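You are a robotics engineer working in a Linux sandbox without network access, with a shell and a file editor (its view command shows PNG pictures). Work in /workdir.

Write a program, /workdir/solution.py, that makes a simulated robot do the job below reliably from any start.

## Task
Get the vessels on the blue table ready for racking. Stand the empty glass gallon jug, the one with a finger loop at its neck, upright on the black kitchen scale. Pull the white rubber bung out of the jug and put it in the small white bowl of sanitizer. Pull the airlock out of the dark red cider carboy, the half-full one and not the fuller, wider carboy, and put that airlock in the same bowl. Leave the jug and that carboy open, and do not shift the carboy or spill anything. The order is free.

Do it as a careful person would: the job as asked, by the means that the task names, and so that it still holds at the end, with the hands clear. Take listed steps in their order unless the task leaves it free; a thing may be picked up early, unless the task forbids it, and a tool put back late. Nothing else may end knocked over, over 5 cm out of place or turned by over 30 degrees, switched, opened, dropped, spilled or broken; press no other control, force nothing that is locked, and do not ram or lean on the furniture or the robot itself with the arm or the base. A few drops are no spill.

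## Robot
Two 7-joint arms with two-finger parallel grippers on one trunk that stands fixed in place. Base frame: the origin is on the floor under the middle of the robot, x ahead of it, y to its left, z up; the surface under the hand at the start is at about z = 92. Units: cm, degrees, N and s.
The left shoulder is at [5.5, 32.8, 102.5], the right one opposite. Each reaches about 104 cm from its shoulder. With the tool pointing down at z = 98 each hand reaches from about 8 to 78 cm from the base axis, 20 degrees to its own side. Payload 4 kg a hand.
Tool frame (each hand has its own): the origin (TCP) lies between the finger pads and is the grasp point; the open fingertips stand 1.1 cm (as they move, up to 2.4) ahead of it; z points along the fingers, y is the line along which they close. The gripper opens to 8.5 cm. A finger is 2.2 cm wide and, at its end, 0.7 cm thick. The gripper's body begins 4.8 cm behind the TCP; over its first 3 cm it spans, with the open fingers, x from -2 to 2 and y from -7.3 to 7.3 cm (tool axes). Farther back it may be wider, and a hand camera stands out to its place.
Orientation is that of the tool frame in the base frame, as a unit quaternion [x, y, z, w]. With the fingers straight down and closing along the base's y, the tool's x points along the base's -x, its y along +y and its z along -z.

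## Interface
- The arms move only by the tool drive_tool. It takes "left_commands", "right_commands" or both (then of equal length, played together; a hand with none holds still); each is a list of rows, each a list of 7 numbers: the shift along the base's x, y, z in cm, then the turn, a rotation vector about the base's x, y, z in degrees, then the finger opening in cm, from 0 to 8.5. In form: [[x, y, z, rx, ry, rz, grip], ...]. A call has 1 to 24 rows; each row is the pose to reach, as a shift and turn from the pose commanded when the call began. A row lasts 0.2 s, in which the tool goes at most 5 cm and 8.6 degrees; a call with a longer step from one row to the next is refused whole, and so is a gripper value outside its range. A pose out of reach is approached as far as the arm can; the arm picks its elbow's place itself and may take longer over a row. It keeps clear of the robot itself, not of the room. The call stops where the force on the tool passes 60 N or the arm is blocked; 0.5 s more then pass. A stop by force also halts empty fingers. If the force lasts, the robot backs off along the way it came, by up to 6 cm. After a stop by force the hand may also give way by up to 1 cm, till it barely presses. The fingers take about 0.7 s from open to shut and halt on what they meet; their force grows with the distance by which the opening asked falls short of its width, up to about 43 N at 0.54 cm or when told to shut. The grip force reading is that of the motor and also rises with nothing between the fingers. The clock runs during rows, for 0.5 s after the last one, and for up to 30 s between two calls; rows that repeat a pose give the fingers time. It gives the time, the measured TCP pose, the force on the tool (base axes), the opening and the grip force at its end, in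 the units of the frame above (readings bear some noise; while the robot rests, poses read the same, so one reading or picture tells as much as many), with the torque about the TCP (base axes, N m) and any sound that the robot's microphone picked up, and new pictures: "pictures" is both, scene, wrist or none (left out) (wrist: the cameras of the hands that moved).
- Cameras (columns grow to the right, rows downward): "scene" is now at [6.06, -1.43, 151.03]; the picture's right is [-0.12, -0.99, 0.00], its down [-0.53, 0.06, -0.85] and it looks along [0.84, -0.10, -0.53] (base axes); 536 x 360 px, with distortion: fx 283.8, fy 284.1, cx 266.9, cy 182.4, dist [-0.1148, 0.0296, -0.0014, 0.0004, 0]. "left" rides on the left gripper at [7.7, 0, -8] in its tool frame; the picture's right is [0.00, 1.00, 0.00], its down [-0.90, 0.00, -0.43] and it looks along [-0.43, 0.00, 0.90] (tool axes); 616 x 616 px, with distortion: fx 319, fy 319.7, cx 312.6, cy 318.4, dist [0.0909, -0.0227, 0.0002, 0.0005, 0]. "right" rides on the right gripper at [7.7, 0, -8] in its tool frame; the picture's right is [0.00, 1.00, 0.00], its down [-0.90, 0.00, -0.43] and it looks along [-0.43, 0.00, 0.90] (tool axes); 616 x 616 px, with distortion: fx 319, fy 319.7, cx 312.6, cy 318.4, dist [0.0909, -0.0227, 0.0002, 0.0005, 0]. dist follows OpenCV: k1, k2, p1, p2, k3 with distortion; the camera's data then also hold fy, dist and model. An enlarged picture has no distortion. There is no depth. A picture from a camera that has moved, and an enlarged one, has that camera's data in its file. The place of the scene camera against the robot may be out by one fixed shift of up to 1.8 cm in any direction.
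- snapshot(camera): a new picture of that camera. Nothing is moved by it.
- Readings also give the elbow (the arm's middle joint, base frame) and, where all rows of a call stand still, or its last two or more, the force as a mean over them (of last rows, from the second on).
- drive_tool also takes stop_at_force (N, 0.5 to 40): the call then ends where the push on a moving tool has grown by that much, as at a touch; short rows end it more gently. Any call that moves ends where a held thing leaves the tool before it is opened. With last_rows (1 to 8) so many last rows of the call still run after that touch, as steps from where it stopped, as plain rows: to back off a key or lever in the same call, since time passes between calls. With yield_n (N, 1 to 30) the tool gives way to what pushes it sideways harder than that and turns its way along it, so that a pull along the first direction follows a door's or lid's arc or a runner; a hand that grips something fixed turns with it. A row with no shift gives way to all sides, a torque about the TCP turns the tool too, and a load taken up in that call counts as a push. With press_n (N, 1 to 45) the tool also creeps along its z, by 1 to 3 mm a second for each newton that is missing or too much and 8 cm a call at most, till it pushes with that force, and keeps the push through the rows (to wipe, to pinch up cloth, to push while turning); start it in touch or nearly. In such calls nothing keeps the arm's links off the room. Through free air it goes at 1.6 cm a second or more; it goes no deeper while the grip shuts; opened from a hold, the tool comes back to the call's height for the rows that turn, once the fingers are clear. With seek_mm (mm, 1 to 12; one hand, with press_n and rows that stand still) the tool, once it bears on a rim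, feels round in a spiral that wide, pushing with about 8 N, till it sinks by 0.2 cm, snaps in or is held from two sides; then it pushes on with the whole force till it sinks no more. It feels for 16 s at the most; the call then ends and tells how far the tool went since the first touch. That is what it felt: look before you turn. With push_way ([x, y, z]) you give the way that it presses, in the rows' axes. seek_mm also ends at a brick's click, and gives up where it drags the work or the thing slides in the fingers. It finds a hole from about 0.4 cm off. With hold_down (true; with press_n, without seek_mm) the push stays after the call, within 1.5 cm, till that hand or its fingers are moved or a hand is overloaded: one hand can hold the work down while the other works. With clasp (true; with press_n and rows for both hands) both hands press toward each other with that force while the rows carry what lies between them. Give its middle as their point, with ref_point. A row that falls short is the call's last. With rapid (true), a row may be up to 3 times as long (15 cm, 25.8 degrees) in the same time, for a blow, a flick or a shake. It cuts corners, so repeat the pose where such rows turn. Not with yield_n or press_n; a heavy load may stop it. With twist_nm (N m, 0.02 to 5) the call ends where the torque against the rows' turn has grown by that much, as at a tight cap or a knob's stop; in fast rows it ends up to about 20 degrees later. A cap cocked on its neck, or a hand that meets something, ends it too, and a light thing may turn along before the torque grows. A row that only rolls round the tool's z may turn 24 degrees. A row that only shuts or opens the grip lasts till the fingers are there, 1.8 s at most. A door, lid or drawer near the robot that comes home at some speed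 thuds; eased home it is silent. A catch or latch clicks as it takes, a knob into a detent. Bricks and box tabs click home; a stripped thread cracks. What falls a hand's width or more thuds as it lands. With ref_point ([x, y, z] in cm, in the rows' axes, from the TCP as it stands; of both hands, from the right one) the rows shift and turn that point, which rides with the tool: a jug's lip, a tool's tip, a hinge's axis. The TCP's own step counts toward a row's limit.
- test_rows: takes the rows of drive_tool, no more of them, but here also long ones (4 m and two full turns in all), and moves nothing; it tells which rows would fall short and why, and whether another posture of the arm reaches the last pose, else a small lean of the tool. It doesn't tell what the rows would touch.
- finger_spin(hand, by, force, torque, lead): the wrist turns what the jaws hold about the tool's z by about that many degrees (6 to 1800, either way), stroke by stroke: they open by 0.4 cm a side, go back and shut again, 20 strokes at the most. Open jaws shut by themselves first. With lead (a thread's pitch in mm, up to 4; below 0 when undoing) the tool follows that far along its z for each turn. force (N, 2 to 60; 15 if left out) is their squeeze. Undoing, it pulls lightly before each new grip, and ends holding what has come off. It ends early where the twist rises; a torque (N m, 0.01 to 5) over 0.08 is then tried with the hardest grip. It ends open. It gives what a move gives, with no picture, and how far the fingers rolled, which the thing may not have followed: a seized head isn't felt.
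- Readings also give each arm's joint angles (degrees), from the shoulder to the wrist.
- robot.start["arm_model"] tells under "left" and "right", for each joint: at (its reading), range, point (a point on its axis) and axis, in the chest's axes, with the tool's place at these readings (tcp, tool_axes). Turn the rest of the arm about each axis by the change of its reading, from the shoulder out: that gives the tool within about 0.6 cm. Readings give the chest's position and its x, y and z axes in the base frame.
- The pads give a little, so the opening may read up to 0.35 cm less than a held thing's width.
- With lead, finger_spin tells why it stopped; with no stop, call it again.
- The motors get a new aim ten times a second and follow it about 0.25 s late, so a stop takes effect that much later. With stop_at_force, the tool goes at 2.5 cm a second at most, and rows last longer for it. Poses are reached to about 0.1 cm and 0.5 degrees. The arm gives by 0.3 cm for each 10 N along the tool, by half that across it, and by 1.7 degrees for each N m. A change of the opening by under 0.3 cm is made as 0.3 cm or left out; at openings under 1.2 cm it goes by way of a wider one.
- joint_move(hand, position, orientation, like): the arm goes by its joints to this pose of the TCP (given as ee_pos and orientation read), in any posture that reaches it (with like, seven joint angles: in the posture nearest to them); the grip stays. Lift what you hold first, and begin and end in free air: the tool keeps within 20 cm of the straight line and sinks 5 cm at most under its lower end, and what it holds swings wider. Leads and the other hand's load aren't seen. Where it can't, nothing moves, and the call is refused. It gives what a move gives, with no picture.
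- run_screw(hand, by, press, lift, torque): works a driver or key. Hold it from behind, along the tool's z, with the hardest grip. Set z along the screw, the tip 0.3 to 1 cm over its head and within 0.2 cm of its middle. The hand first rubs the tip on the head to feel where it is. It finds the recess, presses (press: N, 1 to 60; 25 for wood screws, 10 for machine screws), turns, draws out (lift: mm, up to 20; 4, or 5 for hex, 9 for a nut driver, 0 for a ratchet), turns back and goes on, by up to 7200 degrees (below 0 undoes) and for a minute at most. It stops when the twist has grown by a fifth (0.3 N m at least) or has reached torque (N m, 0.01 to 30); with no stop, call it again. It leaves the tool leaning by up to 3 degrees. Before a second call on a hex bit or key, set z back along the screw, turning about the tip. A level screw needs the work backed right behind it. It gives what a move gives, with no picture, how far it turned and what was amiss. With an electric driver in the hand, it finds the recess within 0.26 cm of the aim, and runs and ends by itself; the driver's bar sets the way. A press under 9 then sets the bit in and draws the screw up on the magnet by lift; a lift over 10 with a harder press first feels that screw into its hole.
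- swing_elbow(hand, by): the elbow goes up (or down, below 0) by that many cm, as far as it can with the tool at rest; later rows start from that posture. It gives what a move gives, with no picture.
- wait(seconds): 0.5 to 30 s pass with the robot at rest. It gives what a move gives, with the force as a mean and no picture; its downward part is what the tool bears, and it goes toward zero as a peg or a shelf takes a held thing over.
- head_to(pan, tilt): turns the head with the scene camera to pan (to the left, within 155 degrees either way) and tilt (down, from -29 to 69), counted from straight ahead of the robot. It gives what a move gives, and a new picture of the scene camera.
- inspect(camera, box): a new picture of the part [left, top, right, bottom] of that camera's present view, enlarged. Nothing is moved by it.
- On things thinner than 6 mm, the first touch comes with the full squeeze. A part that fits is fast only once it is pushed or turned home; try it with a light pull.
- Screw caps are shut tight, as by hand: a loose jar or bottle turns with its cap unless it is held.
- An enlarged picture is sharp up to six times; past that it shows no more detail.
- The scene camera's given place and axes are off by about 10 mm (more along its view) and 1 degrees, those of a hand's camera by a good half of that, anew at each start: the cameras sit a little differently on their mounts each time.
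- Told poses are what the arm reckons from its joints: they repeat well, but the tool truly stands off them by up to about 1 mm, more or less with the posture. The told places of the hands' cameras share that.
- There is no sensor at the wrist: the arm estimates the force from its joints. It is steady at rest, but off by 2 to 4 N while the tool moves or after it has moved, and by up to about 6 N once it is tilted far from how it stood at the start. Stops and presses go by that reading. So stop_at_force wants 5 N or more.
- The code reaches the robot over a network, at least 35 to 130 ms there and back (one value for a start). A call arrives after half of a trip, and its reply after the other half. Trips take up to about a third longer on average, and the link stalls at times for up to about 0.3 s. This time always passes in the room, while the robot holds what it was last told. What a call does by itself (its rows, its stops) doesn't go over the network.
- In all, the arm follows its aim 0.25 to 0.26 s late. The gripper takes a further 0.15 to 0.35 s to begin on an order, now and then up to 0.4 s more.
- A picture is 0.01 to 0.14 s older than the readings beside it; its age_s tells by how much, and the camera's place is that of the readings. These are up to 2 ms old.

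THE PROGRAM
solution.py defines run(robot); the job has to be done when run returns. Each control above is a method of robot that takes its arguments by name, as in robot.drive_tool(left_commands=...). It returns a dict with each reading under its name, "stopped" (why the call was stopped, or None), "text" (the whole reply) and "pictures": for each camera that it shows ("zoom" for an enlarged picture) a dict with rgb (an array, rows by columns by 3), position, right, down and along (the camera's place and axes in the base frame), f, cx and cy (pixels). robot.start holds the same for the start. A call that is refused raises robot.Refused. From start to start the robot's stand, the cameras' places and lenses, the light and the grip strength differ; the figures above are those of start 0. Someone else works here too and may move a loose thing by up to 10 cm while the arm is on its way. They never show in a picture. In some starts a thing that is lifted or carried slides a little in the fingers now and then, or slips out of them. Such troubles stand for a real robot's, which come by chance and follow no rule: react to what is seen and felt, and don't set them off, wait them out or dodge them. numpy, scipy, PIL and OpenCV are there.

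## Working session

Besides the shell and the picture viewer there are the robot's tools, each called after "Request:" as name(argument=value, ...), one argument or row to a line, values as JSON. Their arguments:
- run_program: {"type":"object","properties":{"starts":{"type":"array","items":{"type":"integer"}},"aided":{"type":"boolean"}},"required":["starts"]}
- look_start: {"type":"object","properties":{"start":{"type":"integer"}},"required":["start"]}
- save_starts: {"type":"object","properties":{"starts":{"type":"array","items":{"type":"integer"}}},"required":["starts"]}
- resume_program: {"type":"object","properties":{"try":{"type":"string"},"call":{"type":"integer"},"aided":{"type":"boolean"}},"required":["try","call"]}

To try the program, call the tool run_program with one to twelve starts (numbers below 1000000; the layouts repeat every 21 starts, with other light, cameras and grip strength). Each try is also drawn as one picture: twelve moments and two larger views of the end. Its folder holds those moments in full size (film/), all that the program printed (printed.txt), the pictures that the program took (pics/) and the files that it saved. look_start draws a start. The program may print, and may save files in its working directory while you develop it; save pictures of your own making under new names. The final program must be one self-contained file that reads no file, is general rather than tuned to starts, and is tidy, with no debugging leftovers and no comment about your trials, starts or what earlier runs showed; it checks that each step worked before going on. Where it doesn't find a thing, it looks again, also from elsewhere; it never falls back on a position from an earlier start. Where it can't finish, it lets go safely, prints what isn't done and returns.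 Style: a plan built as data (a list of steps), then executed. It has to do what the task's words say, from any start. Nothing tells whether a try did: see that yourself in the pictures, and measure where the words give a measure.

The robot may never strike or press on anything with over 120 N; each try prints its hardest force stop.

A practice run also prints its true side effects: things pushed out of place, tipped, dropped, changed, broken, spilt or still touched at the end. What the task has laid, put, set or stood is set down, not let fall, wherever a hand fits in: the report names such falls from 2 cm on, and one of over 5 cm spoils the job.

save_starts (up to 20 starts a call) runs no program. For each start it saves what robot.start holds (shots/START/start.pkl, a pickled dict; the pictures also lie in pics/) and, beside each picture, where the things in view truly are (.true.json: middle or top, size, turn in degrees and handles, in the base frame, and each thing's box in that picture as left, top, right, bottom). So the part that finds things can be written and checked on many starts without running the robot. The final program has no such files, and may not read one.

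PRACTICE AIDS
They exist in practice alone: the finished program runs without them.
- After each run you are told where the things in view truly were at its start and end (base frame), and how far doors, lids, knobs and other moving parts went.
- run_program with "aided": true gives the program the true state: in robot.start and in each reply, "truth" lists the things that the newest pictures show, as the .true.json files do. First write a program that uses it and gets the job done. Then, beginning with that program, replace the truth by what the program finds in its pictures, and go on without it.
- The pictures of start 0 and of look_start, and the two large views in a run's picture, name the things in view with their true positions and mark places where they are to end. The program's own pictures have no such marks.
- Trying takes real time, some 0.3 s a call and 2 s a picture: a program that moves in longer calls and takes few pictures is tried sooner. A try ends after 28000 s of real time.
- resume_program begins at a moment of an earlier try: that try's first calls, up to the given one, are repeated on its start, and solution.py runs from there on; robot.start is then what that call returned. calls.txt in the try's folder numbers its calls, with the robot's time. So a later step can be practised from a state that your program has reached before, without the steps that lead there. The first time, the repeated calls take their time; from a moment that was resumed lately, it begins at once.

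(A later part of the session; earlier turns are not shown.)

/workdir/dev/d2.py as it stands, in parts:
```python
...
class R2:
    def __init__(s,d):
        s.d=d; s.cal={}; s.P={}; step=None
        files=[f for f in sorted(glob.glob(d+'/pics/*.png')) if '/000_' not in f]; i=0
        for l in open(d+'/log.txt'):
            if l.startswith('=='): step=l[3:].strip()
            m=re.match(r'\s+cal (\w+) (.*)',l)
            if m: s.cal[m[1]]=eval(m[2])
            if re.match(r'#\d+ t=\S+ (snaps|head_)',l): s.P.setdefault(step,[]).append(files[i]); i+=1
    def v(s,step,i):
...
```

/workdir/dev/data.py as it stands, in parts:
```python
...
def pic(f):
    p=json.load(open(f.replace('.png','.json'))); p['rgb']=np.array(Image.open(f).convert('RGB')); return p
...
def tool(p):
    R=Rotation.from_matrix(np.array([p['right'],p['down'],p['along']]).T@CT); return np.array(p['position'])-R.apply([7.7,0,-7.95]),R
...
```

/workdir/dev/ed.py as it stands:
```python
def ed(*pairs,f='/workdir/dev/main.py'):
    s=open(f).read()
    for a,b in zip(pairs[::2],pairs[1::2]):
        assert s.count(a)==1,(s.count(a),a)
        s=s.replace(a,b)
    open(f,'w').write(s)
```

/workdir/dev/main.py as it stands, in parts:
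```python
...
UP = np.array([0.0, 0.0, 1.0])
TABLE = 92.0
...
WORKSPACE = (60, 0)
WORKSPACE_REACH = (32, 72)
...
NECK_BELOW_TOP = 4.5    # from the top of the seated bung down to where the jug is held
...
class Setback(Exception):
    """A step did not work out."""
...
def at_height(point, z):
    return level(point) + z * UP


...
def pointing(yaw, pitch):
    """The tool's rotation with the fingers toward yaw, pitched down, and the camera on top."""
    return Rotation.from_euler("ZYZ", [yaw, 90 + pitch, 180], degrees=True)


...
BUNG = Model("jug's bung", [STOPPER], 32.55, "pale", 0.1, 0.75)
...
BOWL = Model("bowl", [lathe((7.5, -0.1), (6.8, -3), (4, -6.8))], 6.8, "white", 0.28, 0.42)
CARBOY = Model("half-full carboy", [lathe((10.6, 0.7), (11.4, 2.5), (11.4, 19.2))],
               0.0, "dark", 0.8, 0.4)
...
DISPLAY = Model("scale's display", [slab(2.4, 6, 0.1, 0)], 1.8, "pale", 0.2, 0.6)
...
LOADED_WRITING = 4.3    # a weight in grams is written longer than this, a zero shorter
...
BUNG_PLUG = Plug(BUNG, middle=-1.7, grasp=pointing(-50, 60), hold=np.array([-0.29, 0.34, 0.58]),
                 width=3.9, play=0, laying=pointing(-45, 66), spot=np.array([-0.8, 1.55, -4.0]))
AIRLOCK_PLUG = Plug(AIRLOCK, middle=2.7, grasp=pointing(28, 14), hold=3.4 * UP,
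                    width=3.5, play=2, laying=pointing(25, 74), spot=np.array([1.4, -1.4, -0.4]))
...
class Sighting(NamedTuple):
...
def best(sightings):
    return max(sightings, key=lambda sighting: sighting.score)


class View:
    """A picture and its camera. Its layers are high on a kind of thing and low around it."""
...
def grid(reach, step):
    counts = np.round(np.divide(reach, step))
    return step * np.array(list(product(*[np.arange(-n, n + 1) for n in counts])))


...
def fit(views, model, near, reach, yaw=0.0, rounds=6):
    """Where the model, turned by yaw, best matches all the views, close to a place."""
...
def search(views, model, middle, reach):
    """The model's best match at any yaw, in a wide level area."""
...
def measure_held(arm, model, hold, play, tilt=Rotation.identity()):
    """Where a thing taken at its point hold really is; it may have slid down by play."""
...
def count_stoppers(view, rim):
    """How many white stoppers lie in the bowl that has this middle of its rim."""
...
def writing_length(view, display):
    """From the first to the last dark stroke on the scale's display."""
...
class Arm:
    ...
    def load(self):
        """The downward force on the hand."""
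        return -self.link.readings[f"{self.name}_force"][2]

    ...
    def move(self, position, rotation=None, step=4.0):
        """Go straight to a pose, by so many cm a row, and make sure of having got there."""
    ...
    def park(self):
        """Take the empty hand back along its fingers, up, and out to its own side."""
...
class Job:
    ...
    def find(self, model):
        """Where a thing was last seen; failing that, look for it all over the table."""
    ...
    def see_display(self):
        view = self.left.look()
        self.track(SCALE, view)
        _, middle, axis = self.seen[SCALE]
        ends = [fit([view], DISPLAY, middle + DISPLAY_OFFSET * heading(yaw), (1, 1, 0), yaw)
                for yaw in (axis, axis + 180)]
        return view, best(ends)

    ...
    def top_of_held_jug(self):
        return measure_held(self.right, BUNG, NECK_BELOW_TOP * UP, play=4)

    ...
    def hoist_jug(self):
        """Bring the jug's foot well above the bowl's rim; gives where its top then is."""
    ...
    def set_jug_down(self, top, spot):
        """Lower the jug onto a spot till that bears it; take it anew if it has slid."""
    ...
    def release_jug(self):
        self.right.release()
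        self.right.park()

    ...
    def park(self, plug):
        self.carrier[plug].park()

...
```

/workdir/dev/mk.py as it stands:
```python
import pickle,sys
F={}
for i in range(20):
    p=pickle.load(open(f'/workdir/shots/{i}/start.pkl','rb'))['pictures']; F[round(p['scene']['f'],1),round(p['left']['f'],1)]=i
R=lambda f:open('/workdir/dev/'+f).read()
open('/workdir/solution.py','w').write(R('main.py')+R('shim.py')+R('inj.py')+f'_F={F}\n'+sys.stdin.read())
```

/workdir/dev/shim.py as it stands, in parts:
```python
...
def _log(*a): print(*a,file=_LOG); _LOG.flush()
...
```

View /workdir/pics/m.png

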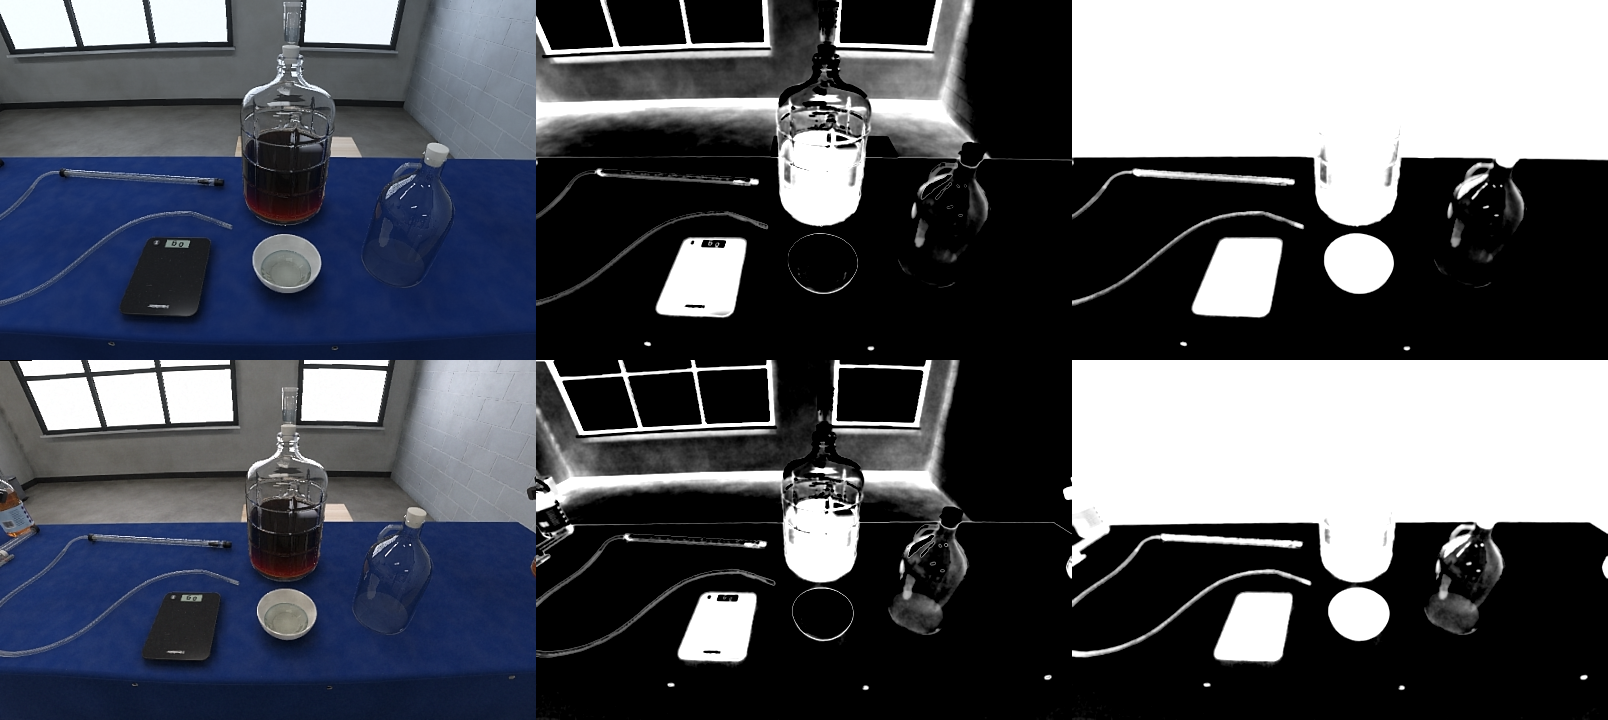

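```bash
cd /workdir/dev && nproc && cat > w6.py <<'E'
from d2 import *
from multiprocessing import Pool
cv2.setNumThreads(1)
V=[(110,50),(90,50),(80,40),(70,35)]
G=[(1,1,1),(.7,.7,.7),(1.35,1.35,1.35),(.92,1,1.08),(1.08,1,.92)]
def one(d):
    r=R2(d); L=open(d+'/log.txt').read()
    f=r.v('find the cider',0).f; p=np.array(eval(re.search(r'carboy 1 \S+ (\[.*?\])',L)[1])); out=[]
    for g in G:
        P=pic(f); P['rgb']=np.clip(P['rgb']*np.array(g),0,255); row=[]
        green=cv2.GaussianBlur(np.float32(P['rgb'][...,1]),(0,0),.7)
        for a,b in V:
            v=View(P); v.layers['dark']=v.layers['solid']*np.clip((a-green)/b,0,1)
            R=[fit([v],CARBOY,at_height(WORKSPACE,TABLE)+t,(4,4,0),rounds=1) for t in grid((*WORKSPACE_REACH,0),8)]
            R=sorted([s for s in R if norm(s.place-p)>12],key=lambda s:-s.score)[:6]
            F=[fit([v],CARBOY,s.place,(2,2,0)) for s in R]; t=fit([v],CARBOY,p,(2,2,0))
            row.append((t.score,max([s.score for s in F if norm(s.place-p)>10]+[0]),norm(t.place-p)))
        out.append(row)
    return out
A=np.array(Pool(4).map(one,sorted(glob.glob('../runs/01[3-7]*'))))
for i,g in enumerate(G): print(g,*['| %.2f %.2f false %.2f d %.1f'%(A[:,i,j,0].min(),np.median(A[:,i,j,0]),A[:,i,j,1].max(),A[:,i,j,2].max()) for j in range(len(V))])
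E
python3 w6.py
```

```text
2
(1, 1, 1) | 0.51 0.77 false 0.30 d 0.1 | 0.58 0.82 false 0.30 d 1.6 | 0.60 0.82 false 0.31 d 1.6 | 0.64 0.81 false 0.31 d 1.6
(0.7, 0.7, 0.7) | 0.48 0.63 false 0.31 d 1.2 | 0.52 0.73 false 0.30 d 0.3 | 0.53 0.76 false 0.30 d 0.2 | 0.55 0.80 false 0.30 d 1.7
(1.35, 1.35, 1.35) | 0.58 0.83 false 0.31 d 1.6 | 0.66 0.79 false 0.30 d 1.6 | 0.65 0.78 false 0.31 d 1.6 | 0.56 0.73 false 0.30 d 1.6
(0.92, 1, 1.08) | 0.48 0.78 false 0.30 d 0.3 | 0.55 0.81 false 0.30 d 1.5 | 0.58 0.81 false 0.31 d 1.5 | 0.62 0.80 false 0.31 d 1.5
(1.08, 1, 0.92) | 0.52 0.74 false 0.30 d 0.4 | 0.58 0.80 false 0.30 d 1.5 | 0.61 0.81 false 0.31 d 1.5 | 0.65 0.79 false 0.31 d 1.6
```

```bash
cd /workdir/dev && python3 - <<'E'
from ed import ed
ed('(110 - green) / 50','(80 - green) / 40')
E
cat > w7.py <<'E'
from d2 import *
import main,collections
from multiprocessing import Pool
cv2.setNumThreads(1)
G=[(1,1,1),(.7,.7,.7),(1.3,1.3,1.3),(.92,1,1.08),(1.08,1,.92)]
MS={m.name.replace(' ','_'):m for m in vars(main).values() if isinstance(m,Model)}
def one(d):
    r=R2(d); files=iter([f for f in sorted(glob.glob(d+'/pics/*.png')) if '/000_' not in f]); out=[]; last={}
    def views():
        P=pic(f); h=f.split('_')[-1][:-4]; c=tool(P)[1].apply(r.cal[h]) if h!='scene' else 0
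        return [View({**P,'rgb':np.clip(P['rgb']*np.array(g),0,255)},c) for g in G]
    for l in open(d+'/log.txt'):
        if l.startswith('=='): step=l[3:18]; n=0; disp=[]
        if re.match(r'#\d+ t=\S+ (snaps|head_)',l): f=next(files)
        m=re.match(r'\s+(search|fit) (\S+) (\d) (\S+) (\[.*\]) (\S+)',l)
        if m:
            M=MS[m[2]]; p=np.array(eval(m[5])); y=float(m[6]); last[M]=p
            if M is DISPLAY: disp.append(Sighting(float(m[4]),p,y))
            if m[1]=='search' and m[3]=='1':
                n+=1; S=[fit([v],M,p,(1,1,0),y) for v in views()]
                out.append(((step,m[2],min(n,3),M.least_score),[s.score for s in S]+[max(norm(s.place-S[0].place) for s in S)]))
        if l.startswith('   count'): out.append(((step,'count',0,0),[count_stoppers(v,last[BOWL]) for v in views()]+[0]))
        if l.startswith('   writing'): out.append(((step,'writing',0,0),[writing_length(v,best(disp)) for v in views()]+[0]))
    return out
S=collections.defaultdict(list)
for o in Pool(2).map(one,sys.argv[1:]):
    for k,v in o: S[k].append(v)
for k,v in S.items(): v=np.array(v); print('%-16s %-17s %d thr %.2f'%k,'min',v.min(0)[:-1],'shift %.1f'%v[:,-1].max())
E
python3 w7.py ../runs/015* $(ls -d ../runs/017* | grep -v "43\|46")
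```

```text
find the cider   half-full_carboy  1 thr 0.40 min [ 0.65  0.55  0.67  0.65  0.63] shift 1.1
find the bowl
   bowl              1 thr 0.42 min [ 0.64  0.65  0.57  0.72  0.59] shift 0.1
find the scale
  scale             1 thr 0.50 min [ 0.78  0.81  0.76  0.67  0.80] shift 0.1
find the scale
  scale             2 thr 0.50 min [ 0.71  0.74  0.70  0.59  0.83] shift 0.3
take the jug by  jug's_bung        1 thr 0.75 min [ 0.97  0.96  0.91  0.97  0.96] shift 0.0
take the jug by  jug's_bung        2 thr 0.75 min [ 0.95  0.94  0.94  0.94  0.94] shift 0.1
stand the jug o  scale             1 thr 0.50 min [ 0.72  0.76  0.71  0.59  0.84] shift 0.3
stand the jug o  scale             2 thr 0.50 min [ 0.74  0.75  0.73  0.61  0.76] shift 0.1
pull the bung o  jug's_bung        1 thr 0.75 min [ 0.93  0.92  0.90  0.93  0.92] shift 0.0
put the bung in  bowl              1 thr 0.42 min [ 0.71  0.71  0.71  0.71  0.71] shift 0.0
put the bung in  bowl              2 thr 0.42 min [ 0.73  0.72  0.74  0.71  0.75] shift 0.0
put the bung in  bowl              3 thr 0.42 min [ 0.93  0.93  0.94  0.92  0.93] shift 0.0
put the bung in  count             0 thr 0.00 min [ 1  1  1  1  1] shift 0.0
pull the airloc  half-full_carboy  1 thr 0.40 min [ 0.65  0.56  0.67  0.66  0.63] shift 1.1
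pull the airloc  airlock           2 thr 0.55 min [ 0.75  0.72  0.68  0.73  0.73] shift 0.0
pull the airloc  airlock           3 thr 0.55 min [ 0.59  0.58  0.53  0.57  0.59] shift 0.0
put the airlock  bowl              1 thr 0.42 min [ 0.61  0.61  0.61  0.61  0.60] shift 0.1
put the airlock  bowl              2 thr 0.42 min [ 0.43  0.42  0.42  0.43  0.42] shift 0.1
put the airlock  bowl              3 thr 0.42 min [ 0.84  0.85  0.84  0.86  0.83] shift 0.0
put the airlock  count             0 thr 0.00 min [ 2  2  2  2  2] shift 0.0
see that the sc  scale             1 thr 0.50 min [ 0.70  0.73  0.69  0.61  0.75] shift 0.1
see that the sc  scale             2 thr 0.50 min [ 0.71  0.73  0.70  0.61  0.76] shift 0.1
see that the sc  writing           0 thr 0.00 min [ 4.80  4.80  4.80  4.80  4.80] shift 0.0
pull the airloc  half-full_carboy  3 thr 0.40 min [ 0.80  0.74  0.79  0.79  0.79] shift 0.1
find the scale
  scale             3 thr 0.50 min [ 0.79  0.82  0.77  0.63  0.88] shift 0.1
```

```bash
cd /workdir && cat >> dev/inj.py <<'E'
def _mv_jug(dx,dy):
    def f(link):
        j=_JOB[0]; old=j.seen[BUNG]; top=j.hoist_jug(); j.right.move(j.right.position+[dx,dy,0],step=2)
        j.set_jug_down(j.top_of_held_jug(),at_height(top+[dx,dy,0],TABLE)); j.release_jug(); j.seen[BUNG]=old
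        _log('   !! jug moved'); raise Setback('INJECTED jug move')
    return f
def _push(h,model,half,d,z,yaw,pitch):
    def f(link):
        j=_JOB[0]; a=j.arms[h]; p0,r0=a.position,a.rotation; c=j.find(globals()[model]); s=np.sign(d)
        start=at_height(c,z)-[0,s*(half+3.5),0]; R=pointing(yaw,pitch); a.opening=0.0
        a.move(start+18*UP,R); a.move(start,step=2); a.move(start+[0,d+s*2.5,0],step=.5); a.move(a.position-[0,s*2,0]); a.move(a.position+18*UP); a.opening=8.5; a.move(p0,r0)
        _log('   !! pushed'); raise Setback('INJECTED push')
    return f
E
python3 dev/mk.py <<'E'
_SC={13:[('lift the jug',1,_mv_jug(7,-7)),('take the jug',1,_push('left','SCALE',8.5,10,95.0,-80,75))],
 14:[('lift the jug',1,_mv_jug(-6,8)),('take the jug',1,_push('left','SCALE',8.5,-7,95.0,-80,75))],
 15:[('lift the jug',1,_mv_jug(-3,-9)),('take the jug',1,_push('left','BOWL',8.5,-8,98.5,-85,55))],
 16:[('lift the jug',1,_mv_jug(10,0)),('pull the airlock',1,_push('right','BOWL',8.5,8,98.5,80,55))]}
E
```

```text
(no output)
```

Request:
run_program(
  starts=[13,14,15,16],
  aided=true,
)

```text
start 13: the program ran to its end; ended at 86 s after 48 calls; force stops 0; side effects: scale was pushed out of place; picture: runs/018_start13/film.png
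truly, at the start (base frame, cm): gallon jug with bung middle [53.0, -27.0, 107.2], turned 90.0 degrees; kitchen scale pan top [47.2, 27.0, 93.8], turned 90.0 degrees; red cider carboy middle [76.7, -0.9, 113.4], turned 94.0 degrees; airlock middle [76.7, -0.9, 139.6], turned 94.0 degrees; weighing bowl middle [49.0, 0.0, 95.4], turned 90.0 degrees; rubber bung middle [53.0, -27.0, 122.9], turned 90.0 degrees; kitchen scale middle [49.0, 27.0, 92.9], turned 90.0 degrees; kitchen scale tare button middle [57.6, 32.5, 93.9], slid to -0.0 (shut 0.0, open 0.2); hose end middle [66.7, 17.7, 92.6], turned 155.0 degrees; clear hose middle [56.6, 64.1, 92.6]
truly, at the end (base frame, cm): gallon jug with bung middle [53.0, -27.1, 107.2], turned 91.0 degrees; kitchen scale pan top [46.9, 36.3, 93.8], turned 92.0 degrees; red cider carboy middle [76.7, -0.9, 113.4], turned 94.0 degrees; airlock middle [76.7, -0.9, 139.6], turned 94.0 degrees; weighing bowl middle [49.0, 0.0, 95.4], turned 90.0 degrees; rubber bung middle [53.0, -27.1, 122.9], turned 91.0 degrees; kitchen scale middle [48.7, 36.4, 92.9], turned 92.0 degrees; kitchen scale tare button middle [57.1, 42.2, 93.9], slid to -0.0 (shut 0.0, open 0.2); clear hose middle [56.6, 64.1, 92.6]
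truly, parts that move: kitchen scale tare button slides from 0 (shut) to 2 (open) mm: -0 at the start, -0 to -0 on the way, -0 at the end
Could not yet take the jug by its neck: INJECTED push.
Could not yet lift the jug: the jug's bung is not seen in the right hand.
Could not yet lift the jug: the jug's bung is not seen in the right hand.
Could not yet lift the jug: the jug's bung is not seen in the right hand.
Could not yet lift the jug: the jug's bung is not seen in the right hand.
Could not yet lift the jug: the jug's bung is not seen in the right hand.
Could not clear the left hand: the jug's bung is not seen in the right hand.
Not done: lift the jug; stand the jug on the scale; pull the bung out of the jug; let go of the jug; put the bung in the bowl; take the hand away from the bung; pull the airlock out of the carboy; put the airlock in the bowl; take the hand away from the airlock; see that the scale still bears the jug

start 14: the program ran to its end; ended at 81 s after 47 calls; force stops 0; side effects: scale was pushed out of place; picture: runs/018_start14/film.png
truly, at the start (base frame, cm): gallon jug with bung middle [53.0, -27.0, 107.2], turned 90.0 degrees; kitchen scale pan top [47.2, 27.0, 93.8], turned 90.0 degrees; red cider carboy middle [76.7, -0.9, 113.4], turned 94.0 degrees; airlock middle [76.7, -0.9, 139.6], turned 94.0 degrees; weighing bowl middle [49.0, 0.0, 95.4], turned 90.0 degrees; rubber bung middle [53.0, -27.0, 122.9], turned 90.0 degrees; kitchen scale middle [49.0, 27.0, 92.9], turned 90.0 degrees; kitchen scale tare button middle [57.6, 32.5, 93.9], slid to -0.0 (shut 0.0, open 0.2); hose end middle [66.7, 17.7, 92.6], turned 155.0 degrees; clear hose middle [56.6, 64.1, 92.6]
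truly, at the end (base frame, cm): gallon jug with bung middle [53.0, -27.0, 107.2], turned 90.0 degrees; kitchen scale pan top [47.1, 19.2, 93.8], turned 89.0 degrees; red cider carboy middle [76.7, -0.9, 113.4], turned 94.0 degrees; airlock middle [76.7, -0.9, 139.6], turned 94.0 degrees; weighing bowl middle [49.0, 0.0, 95.4], turned 90.0 degrees; rubber bung middle [53.0, -27.0, 122.9], turned 90.0 degrees; clear hose middle [56.6, 64.1, 92.6]
truly, parts that move: kitchen scale tare button slides from 0 (shut) to 2 (open) mm: -0 at the start, -0 to -0 on the way, -0 at the end; siphon plunger slides from 0 (shut) to 400 (open) mm: -0 at the start, -0 to -0 on the way, -0 at the end
Could not yet take the jug by its neck: INJECTED push.
Could not yet lift the jug: the jug's bung is not seen in the right hand.
Could not yet lift the jug: the jug's bung is not seen in the right hand.
Could not yet lift the jug: the jug's bung is not seen in the right hand.
Could not yet lift the jug: the jug's bung is not seen in the right hand.
Could not yet lift the jug: the jug's bung is not seen in the right hand.
Could not clear the left hand: the jug's bung is not seen in the right hand.
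Not done: lift the jug; stand the jug on the scale; pull the bung out of the jug; let go of the jug; put the bung in the bowl; take the hand away from the bung; pull the airlock out of the carboy; put the airlock in the bowl; take the hand away from the airlock; see that the scale still bears the jug

start 15: the program ran to its end; ended at 85 s after 49 calls; force stops 0; side effects: none; picture: runs/018_start15/film.png
truly, at the start (base frame, cm): gallon jug with bung middle [53.0, -27.0, 107.2], turned 90.0 degrees; kitchen scale pan top [47.2, 27.0, 93.8], turned 90.0 degrees; red cider carboy middle [76.7, -0.9, 113.4], turned 94.0 degrees; airlock middle [76.7, -0.9, 139.6], turned 94.0 degrees; weighing bowl middle [49.0, 0.0, 95.4], turned 90.0 degrees; rubber bung middle [53.0, -27.0, 122.9], turned 90.0 degrees; kitchen scale middle [49.0, 27.0, 92.9], turned 90.0 degrees; kitchen scale tare button middle [57.6, 32.5, 93.9], slid to -0.0 (shut 0.0, open 0.2); hose end middle [66.7, 17.7, 92.6], turned 155.0 degrees; clear hose middle [56.6, 64.1, 92.6]
truly, at the end (base frame, cm): gallon jug with bung middle [52.9, -27.0, 107.2], turned 91.0 degrees; kitchen scale pan top [47.2, 27.0, 93.8], turned 90.0 degrees; red cider carboy middle [76.7, -0.9, 113.4], turned 94.0 degrees; airlock middle [76.7, -0.9, 139.6], turned 94.0 degrees; weighing bowl middle [47.4, -4.3, 95.4], turned 75.0 degrees; rubber bung middle [52.9, -27.0, 122.9], turned 91.0 degrees; clear hose middle [56.6, 64.1, 92.6]; kitchen scale tare button middle [57.6, 32.5, 93.9], slid to -0.0 (shut 0.0, open 0.2); kitchen scale middle [49.0, 27.0, 92.9], turned 90.0 degrees
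truly, parts that move: kitchen scale tare button slides from 0 (shut) to 2 (open) mm: -0 at the start, -0 to -0 on the way, -0 at the end
Could not yet take the jug by its neck: INJECTED push.
Could not yet lift the jug: the jug's bung is not seen in the right hand.
Could not yet lift the jug: the jug's bung is not seen in the right hand.
Could not yet lift the jug: the jug's bung is not seen in the right hand.
Could not yet lift the jug: the jug's bung is not seen in the right hand.
Could not yet lift the jug: the jug's bung is not seen in the right hand.
Could not clear the left hand: the jug's bung is not seen in the right hand.
Not done: lift the jug; stand the jug on the scale; pull the bung out of the jug; let go of the jug; put the bung in the bowl; take the hand away from the bung; pull the airlock out of the carboy; put the airlock in the bowl; take the hand away from the airlock; see that the scale still bears the jug

start 16: the program ran to its end; ended at 63 s after 40 calls; force stops 0; side effects: none; picture: runs/018_start16/film.png
truly, at the start (base frame, cm): gallon jug with bung middle [53.0, -27.0, 107.2], turned 90.0 degrees; kitchen scale pan top [47.2, 27.0, 93.8], turned 90.0 degrees; red cider carboy middle [76.7, -0.9, 113.4], turned 94.0 degrees; airlock middle [76.7, -0.9, 139.6], turned 94.0 degrees; weighing bowl middle [49.0, 0.0, 95.4], turned 90.0 degrees; rubber bung middle [53.0, -27.0, 122.9], turned 90.0 degrees; kitchen scale middle [49.0, 27.0, 92.9], turned 90.0 degrees; kitchen scale tare button middle [57.6, 32.5, 93.9], slid to -0.0 (shut 0.0, open 0.2); hose end middle [66.7, 17.7, 92.6], turned 155.0 degrees; clear hose middle [56.6, 64.1, 92.6]
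truly, at the end (base frame, cm): gallon jug with bung middle [53.0, -27.0, 107.2], turned 90.0 degrees; kitchen scale pan top [47.2, 27.0, 93.8], turned 90.0 degrees; red cider carboy middle [76.7, -0.9, 113.4], turned 94.0 degrees; airlock middle [76.7, -0.9, 139.6], turned 94.0 degrees; weighing bowl middle [49.0, 0.0, 95.4], turned 90.0 degrees; rubber bung middle [53.0, -27.0, 122.9], turned 90.0 degrees; clear hose middle [56.6, 64.1, 92.6]; kitchen scale tare button middle [57.6, 32.5, 93.9], slid to -0.0 (shut 0.0, open 0.2); kitchen scale middle [49.0, 27.0, 92.9], turned 90.0 degrees
truly, parts that move: kitchen scale tare button slides from 0 (shut) to 2 (open) mm: -0 at the start, -0 to -0 on the way, -0 at the end
Could not yet lift the jug: the jug's bung is not seen in the right hand.
Could not yet lift the jug: the jug's bung is not seen in the right hand.
Could not yet lift the jug: the jug's bung is not seen in the right hand.
Could not yet lift the jug: the jug's bung is not seen in the right hand.
Could not yet lift the jug: the jug's bung is not seen in the right hand.
Could not clear the left hand: the jug's bung is not seen in the right hand.
Not done: lift the jug; stand the jug on the scale; pull the bung out of the jug; let go of the jug; put the bung in the bowl; take the hand away from the bung; pull the airlock out of the carboy; put the airlock in the bowl; take the hand away from the airlock; see that the scale still bears the jug
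```

```bash
cd /workdir/dev && grep -n "play=4" main.py; grep -m2 "held" ../runs/018_start16/log.txt; cat > w8.py <<'E'
from d2 import *
class A:
    name='right'
    def __init__(s,v): s.v=v; s.position,s.rotation=tool(pic(v.f))
    def look(s): return s.v
for d in ('018_start16','018_start13'):
    a=A(R2('../runs/'+d).v('lift the jug',0))
    print(measure_held(a,BUNG,-NECK_BELOW_TOP*UP,4)-a.position)
for d in ('015_start39','017_start47'):
    a=A(R2('../runs/'+d).v('stand the jug',3))
    print(measure_held(a,BUNG,-NECK_BELOW_TOP*UP,4)-a.position)
    for k,P in (('put the bung',BUNG_PLUG),('put the airlock',AIRLOCK_PLUG)):
        a=A(R2('../runs/'+d).v(k,0)); t=P.laying*P.grasp.inv()
        print(k,P.spot+a.position-measure_held(a,P.model,P.hold,P.play,t)-t.apply(P.middle*UP))
E
python3 w8.py
```

```text
595:        return measure_held(self.right, BUNG, NECK_BELOW_TOP * UP, play=4)
   held right jug's_bung 0.15 [-0.88, -1.41, -2.92]
   held right jug's_bung 0.15 [-0.86, -1.41, -2.94]
[ 0.01  0.11  4.25]
[ 0.02  0.16  4.40]
[ 0.00  0.10  3.51]
put the bung [-1.04  1.41 -1.05]
put the airlock [ 1.84 -1.06  0.05]
[ 0.06  0.06  4.18]
put the bung [-0.75  1.68 -0.90]
put the airlock [ 2.18 -1.03  0.23]
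```

```bash
cd /workdir/dev && python3 - <<'E'
from ed import ed
ed('NECK_BELOW_TOP = 4.5    # from the top of the seated bung down to where the jug is held','NECK = -4.5 * UP        # where the jug is held, from the top of its seated bung',
'BUNG, NECK_BELOW_TOP * UP, play=4)','BUNG, NECK, play=4)',
'norm(top - NECK_BELOW_TOP * UP - self','norm(top + NECK - self',
'move(top - NECK_BELOW_TOP * UP, step=2)','move(top + NECK, step=2)',
'before = -NECK_BELOW_TOP * UP - 8','before = NECK - 8')
E
grep -c NECK_BELOW main.py; cd ..; python3 dev/mk.py <<'E'
_SC={13:[('lift the jug',1,_mv_jug(7,-7)),('take the jug',1,_push('left','SCALE',8.5,10,95.0,-80,75))],
 14:[('lift the jug',1,_mv_jug(-6,8)),('take the jug',1,_push('left','SCALE',8.5,-7,95.0,-80,75))],
 0:[('lift the jug',1,_mv_jug(-3,-9)),('take the jug',1,_push('left','BOWL',8.5,-11,98.5,-85,55))],
 16:[('lift the jug',1,_mv_jug(10,0)),('pull the airlock',1,_push('right','BOWL',8.5,11,98.5,80,55))]}
E
```

```text
0
```

Request:
run_program(
  starts=[13,14,0,16],
  aided=true,
)

```text
start 13: the program ran to its end; ended at 251 s after 172 calls; force stops 0; side effects: scale was pushed out of place; picture: runs/019_start13/film.png
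truly, at the start (base frame, cm): gallon jug with bung middle [53.0, -27.0, 107.2], turned 90.0 degrees; kitchen scale pan top [47.2, 27.0, 93.8], turned 90.0 degrees; red cider carboy middle [76.7, -0.9, 113.4], turned 94.0 degrees; airlock middle [76.7, -0.9, 139.6], turned 94.0 degrees; weighing bowl middle [49.0, 0.0, 95.4], turned 90.0 degrees; rubber bung middle [53.0, -27.0, 122.9], turned 90.0 degrees; kitchen scale middle [49.0, 27.0, 92.9], turned 90.0 degrees; kitchen scale tare button middle [57.6, 32.5, 93.9], slid to -0.0 (shut 0.0, open 0.2); hose end middle [66.7, 17.7, 92.6], turned 155.0 degrees; clear hose middle [56.6, 64.1, 92.6]
truly, at the end (base frame, cm): gallon jug with bung middle [46.9, 36.2, 109.0], turned 119.0 degrees; kitchen scale pan top [46.8, 36.6, 93.8], turned 93.0 degrees; red cider carboy middle [76.7, -0.9, 113.4], turned 94.0 degrees; airlock middle [50.6, -0.9, 97.9], turned 99.0 degrees; weighing bowl middle [49.0, 0.0, 95.4], turned 90.0 degrees; clear hose middle [56.6, 64.1, 92.6]
truly, parts that move: kitchen scale tare button slides from 0 (shut) to 2 (open) mm: -0 at the start, -0 to -0 on the way, -0 at the end
Could not yet take the jug by its neck: INJECTED push.
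Could not yet lift the jug: INJECTED jug move.
Could not yet see that the scale still bears the jug: the left hand does not reach [ 33.  69. 133.].
Could not yet see that the scale still bears the jug: the left hand does not reach [ 32.  69. 133.].
Could not yet see that the scale still bears the jug: the left hand does not reach [ 33.  69. 132.].
Could not yet see that the scale still bears the jug: the left hand does not reach [ 33.  69. 132.].
Could not yet see that the scale still bears the jug: the left hand does not reach [ 33.  69. 132.].
Could not clear the left hand: the left hand does not reach [ 31.  71. 133.].
Not done: see that the scale still bears the jug

start 14: the program ran to its end; ended at 206 s after 130 calls; force stops 0; side effects: scale was pushed out of place; picture: runs/019_start14/film.png
truly, at the start (base frame, cm): gallon jug with bung middle [53.0, -27.0, 107.2], turned 90.0 degrees; kitchen scale pan top [47.2, 27.0, 93.8], turned 90.0 degrees; red cider carboy middle [76.7, -0.9, 113.4], turned 94.0 degrees; airlock middle [76.7, -0.9, 139.6], turned 94.0 degrees; weighing bowl middle [49.0, 0.0, 95.4], turned 90.0 degrees; rubber bung middle [53.0, -27.0, 122.9], turned 90.0 degrees; kitchen scale middle [49.0, 27.0, 92.9], turned 90.0 degrees; kitchen scale tare button middle [57.6, 32.5, 93.9], slid to -0.0 (shut 0.0, open 0.2); hose end middle [66.7, 17.7, 92.6], turned 155.0 degrees; clear hose middle [56.6, 64.1, 92.6]
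truly, at the end (base frame, cm): gallon jug with bung middle [47.5, 18.6, 109.0], turned 114.0 degrees; kitchen scale pan top [47.1, 19.1, 93.8], turned 89.0 degrees; red cider carboy middle [76.7, -0.9, 113.4], turned 94.0 degrees; airlock middle [50.6, -0.9, 97.8], turned 97.0 degrees; weighing bowl middle [49.0, 0.0, 95.4], turned 90.0 degrees
truly, parts that move: kitchen scale tare button slides from 0 (shut) to 2 (open) mm: -0 at the start, -0 to -0 on the way, -0 at the end; siphon plunger slides from 0 (shut) to 400 (open) mm: -0 at the start, -0 to -0 on the way, -0 at the end
Could not yet take the jug by its neck: INJECTED push.
Could not yet lift the jug: INJECTED jug move.
Done: the jug stands on the scale; the bung and the airlock are in the bowl.

start 0: the program ran to its end; ended at 207 s after 134 calls; force stops 0; side effects: bowl was pushed out of place; picture: runs/019_start0/film.png
truly, at the start (base frame, cm): gallon jug with bung middle [48.0, -32.0, 107.2], turned 90.0 degrees; kitchen scale pan top [42.2, 22.0, 93.8], turned 90.0 degrees; red cider carboy middle [71.7, -5.9, 113.4], turned 94.0 degrees; airlock middle [71.7, -5.9, 139.6], turned 94.0 degrees; weighing bowl middle [44.0, -5.0, 95.4], turned 90.0 degrees; rubber bung middle [48.0, -32.0, 122.9], turned 90.0 degrees; kitchen scale middle [44.0, 22.0, 92.9], turned 90.0 degrees; kitchen scale tare button middle [52.6, 27.5, 93.9], slid to -0.0 (shut 0.0, open 0.2); clear hose middle [51.6, 59.1, 92.6]; hose end middle [61.7, 12.7, 92.6], turned 155.0 degrees
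truly, at the end (base frame, cm): gallon jug with bung middle [41.8, 22.6, 109.0], turned 121.0 degrees; kitchen scale pan top [42.2, 22.0, 93.8], turned 90.0 degrees; red cider carboy middle [71.7, -5.9, 113.4], turned 94.0 degrees; airlock middle [42.9, -14.2, 98.0], turned 104.0 degrees; weighing bowl middle [41.3, -13.1, 95.4], turned 62.0 degrees; clear hose middle [51.6, 59.1, 92.6]
truly, parts that move: kitchen scale tare button slides from 0 (shut) to 2 (open) mm: -0 at the start, -0 to -0 on the way, -0 at the end
Could not yet lift the jug: INJECTED jug move.
Done: the jug stands on the scale; the bung and the airlock are in the bowl.

start 16: the program ran to its end; ended at 213 s after 132 calls; force stops 0; side effects: bowl was pushed out of place; picture: runs/019_start16/film.png
truly, at the start (base frame, cm): gallon jug with bung middle [53.0, -27.0, 107.2], turned 90.0 degrees; kitchen scale pan top [47.2, 27.0, 93.8], turned 90.0 degrees; red cider carboy middle [76.7, -0.9, 113.4], turned 94.0 degrees; airlock middle [76.7, -0.9, 139.6], turned 94.0 degrees; weighing bowl middle [49.0, 0.0, 95.4], turned 90.0 degrees; rubber bung middle [53.0, -27.0, 122.9], turned 90.0 degrees; kitchen scale middle [49.0, 27.0, 92.9], turned 90.0 degrees; kitchen scale tare button middle [57.6, 32.5, 93.9], slid to -0.0 (shut 0.0, open 0.2); hose end middle [66.7, 17.7, 92.6], turned 155.0 degrees; clear hose middle [56.6, 64.1, 92.6]
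truly, at the end (base frame, cm): gallon jug with bung middle [47.4, 26.7, 109.0], turned 118.0 degrees; kitchen scale pan top [47.2, 27.0, 93.8], turned 90.0 degrees; red cider carboy middle [76.7, -0.9, 113.4], turned 94.0 degrees; airlock middle [50.6, 10.0, 97.9], turned 103.0 degrees; weighing bowl middle [48.9, 10.9, 95.4], turned 89.0 degrees; kitchen scale tare button middle [57.6, 32.5, 93.9], slid to -0.0 (shut 0.0, open 0.2)
truly, parts that move: kitchen scale tare button slides from 0 (shut) to 2 (open) mm: -0 at the start, -0 to -0 on the way, -0 at the end
Could not yet lift the jug: INJECTED jug move.
Done: the jug stands on the scale; the bung and the airlock are in the bowl.
```

```bash
cd /workdir; sed -n '/== see that/,$p' runs/019_start13/log.txt | grep -v "  T \|snaps" | head -16 | cut -c1-200; python3 -c "
import pickle;m=pickle.load(open('shots/0/start.pkl','rb'))['arm_model']['left'];print([j['range'] for j in m['joints']] if 'joints' in m else m['range'])"; sed -n '/== stand the jug/,/== pull the b/p' runs/019_start13/log.txt | grep "drive" | cut -c1-220; grep -h "held right airl\|held left" runs/019*/log.txt
```

```text
== see that the scale still bears the jug
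#129 t=212.3 drive    l[36.7,61.41,127.83] F[1.5,-3.2,-0.4] w8.51 q[-91,47,-68,43,-22,117,82]
   search scale 1 0.83 [48.76, 36.25, 93.8] 3
   fit scale 1 0.83 [48.76, 36.25, 93.8] 3
   search scale 1 0.83 [48.76, 36.25, 93.8] 3
   fit scale's_display 1 0.95 [57.37, 36.78, 93.8] 3
   fit scale's_display 1 0.49 [38.77, 36.72, 93.8] 183
#132 t=214.8 drive    l[36.24,62.33,128.32] F[0.7,-2.2,-0.7] w8.51 q[-91,55,-93,38,-3,118,71]
#133 t=215.7 drive    l[36.11,62.45,128.38] F[-0.8,-2.2,-2.5] w8.51 q[-91,57,-100,38,2,118,68]
#134 t=216.5 drive    l[36.09,62.75,128.46] F[-0.3,-2.8,-0.8] w8.51 q[-91,56,-97,38,0,117,69]
#135 t=217.3 drive    l[35.98,62.96,128.58] F[-0.2,-2.3,-0.1] w8.51 q[-91,56,-97,38,0,117,69]
#136 t=219.4 wait   
#137 t=220.3 drive    l[36.64,61.3,127.82] F[0.5,0.2,-0.3] w8.51 q[-92,56,-97,43,0,114,69]
   search scale 1 0.84 [48.76, 36.21, 93.8] 3
   fit scale 1 0.84 [48.76, 36.21, 93.8] 3
   search scale 1 0.83 [48.79, 36.21, 93.8] 3
[[-175.0, 175.0], [-126.0, 126.0], [-175.0, 175.0], [2.0, 145.0], [-175.0, 175.0], [-117.0, 117.0], [-175.0, 175.0]]
#61 t=104.2 drive    r[53.28,-4.16,130.73] F[-3.0,2.8,-9.4] w4.32 q[-45,37,-79,83,-41,51,83]
#62 t=108.5 drive    r[46.93,36.4,130.86] F[-2.7,2.4,-12.3] w4.32 q[25,49,-53,44,-27,42,64]
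#65 t=111.0 drive    r[46.87,36.27,125.56] F[-2.8,3.3,-10.5] w4.32 q[21,51,-58,54,-29,35,72]
#66 t=115.3 drive  es on the row's line, as far along as the tool got  r[46.79,36.36,122.01] F[-2.5,3.8,-6.4] w4.32 q[19,54,-61,58,-29,31,77]
   held left jug's_bung 0.70 [-0.04, -0.17, -0.5]
   held right airlock 0.83 [0.11, 0.04, -0.1]
   held left jug's_bung 0.72 [-0.22, 0.12, -0.64]
   held right airlock 0.83 [0.04, -0.0, -0.03]
   held left jug's_bung 0.71 [-0.01, 0.05, -0.87]
   held right airlock 0.79 [0.05, 0.02, -0.01]
   held left jug's_bung 0.59 [-0.16, 0.27, -1.67]
   held right airlock 0.87 [0.03, 0.04, -0.27]
```

```bash
cd /workdir/dev && python3 - <<'E'
from ed import ed
ed('''        view, display = self.see_display()
        self.left.park()
        if writing_length(view, display) < LOADED_WRITING:''','''        if writing_length(*self.see_display()) < LOADED_WRITING:''')
import glob,re,collections,numpy as np
lo=np.array([-175,-126,-175,2,-175,-117,-175]);hi=np.array([175,126,175,145,175,117,175])
M={}
for d in glob.glob('../runs/01[57]*'):
    for l in open(d+'/log.txt'):
        if l.startswith('=='): step=l[3:].strip()
        for m in re.finditer(r' ([lr])(\[[^\]]*\]) F\S+ w\S+ q(\[.*?\])',l):
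            q=np.array(eval(m[3])); g=np.minimum(q-lo,hi-q); M.setdefault((step,m[1]),[]).append((int(g.min()),int(g.argmin()),m[2],d[-2:]))
for k,v in M.items():
    if min(v)[0]<25: print(k,min(v))
E
```

```text
('raise the right hand', 'r') (10, 5, '[32.32,-33.54,119.91]', '42')
('raise the left hand', 'l') (11, 5, '[32.27,33.53,119.97]', '42')
('find the scale', 'l') (11, 5, '[39.68,55.68,127.83]', '53')
('take the jug by its neck', 'r') (23, 5, '[45.11,-39.47,132.44]', '51')
('pull the bung out of the jug', 'l') (12, 5, '[42.0,22.19,134.81]', '48')
('let go of the jug', 'r') (20, 5, '[44.91,-47.83,134.13]', '44')
('put the bung in the bowl', 'l') (16, 5, '[44.51,6.76,135.05]', '45')
('take the hand away from the bung', 'l') (5, 5, '[44.95,48.0,133.89]', '49')
('pull the airlock out of the carboy', 'r') (8, 5, '[44.95,-48.06,134.04]', '41')
('take the hand away from the airlock', 'r') (23, 5, '[40.1,-3.95,124.38]', '36')
('see that the scale still bears the jug', 'l') (-1, 5, '[32.59,55.04,132.54]', '49')
```

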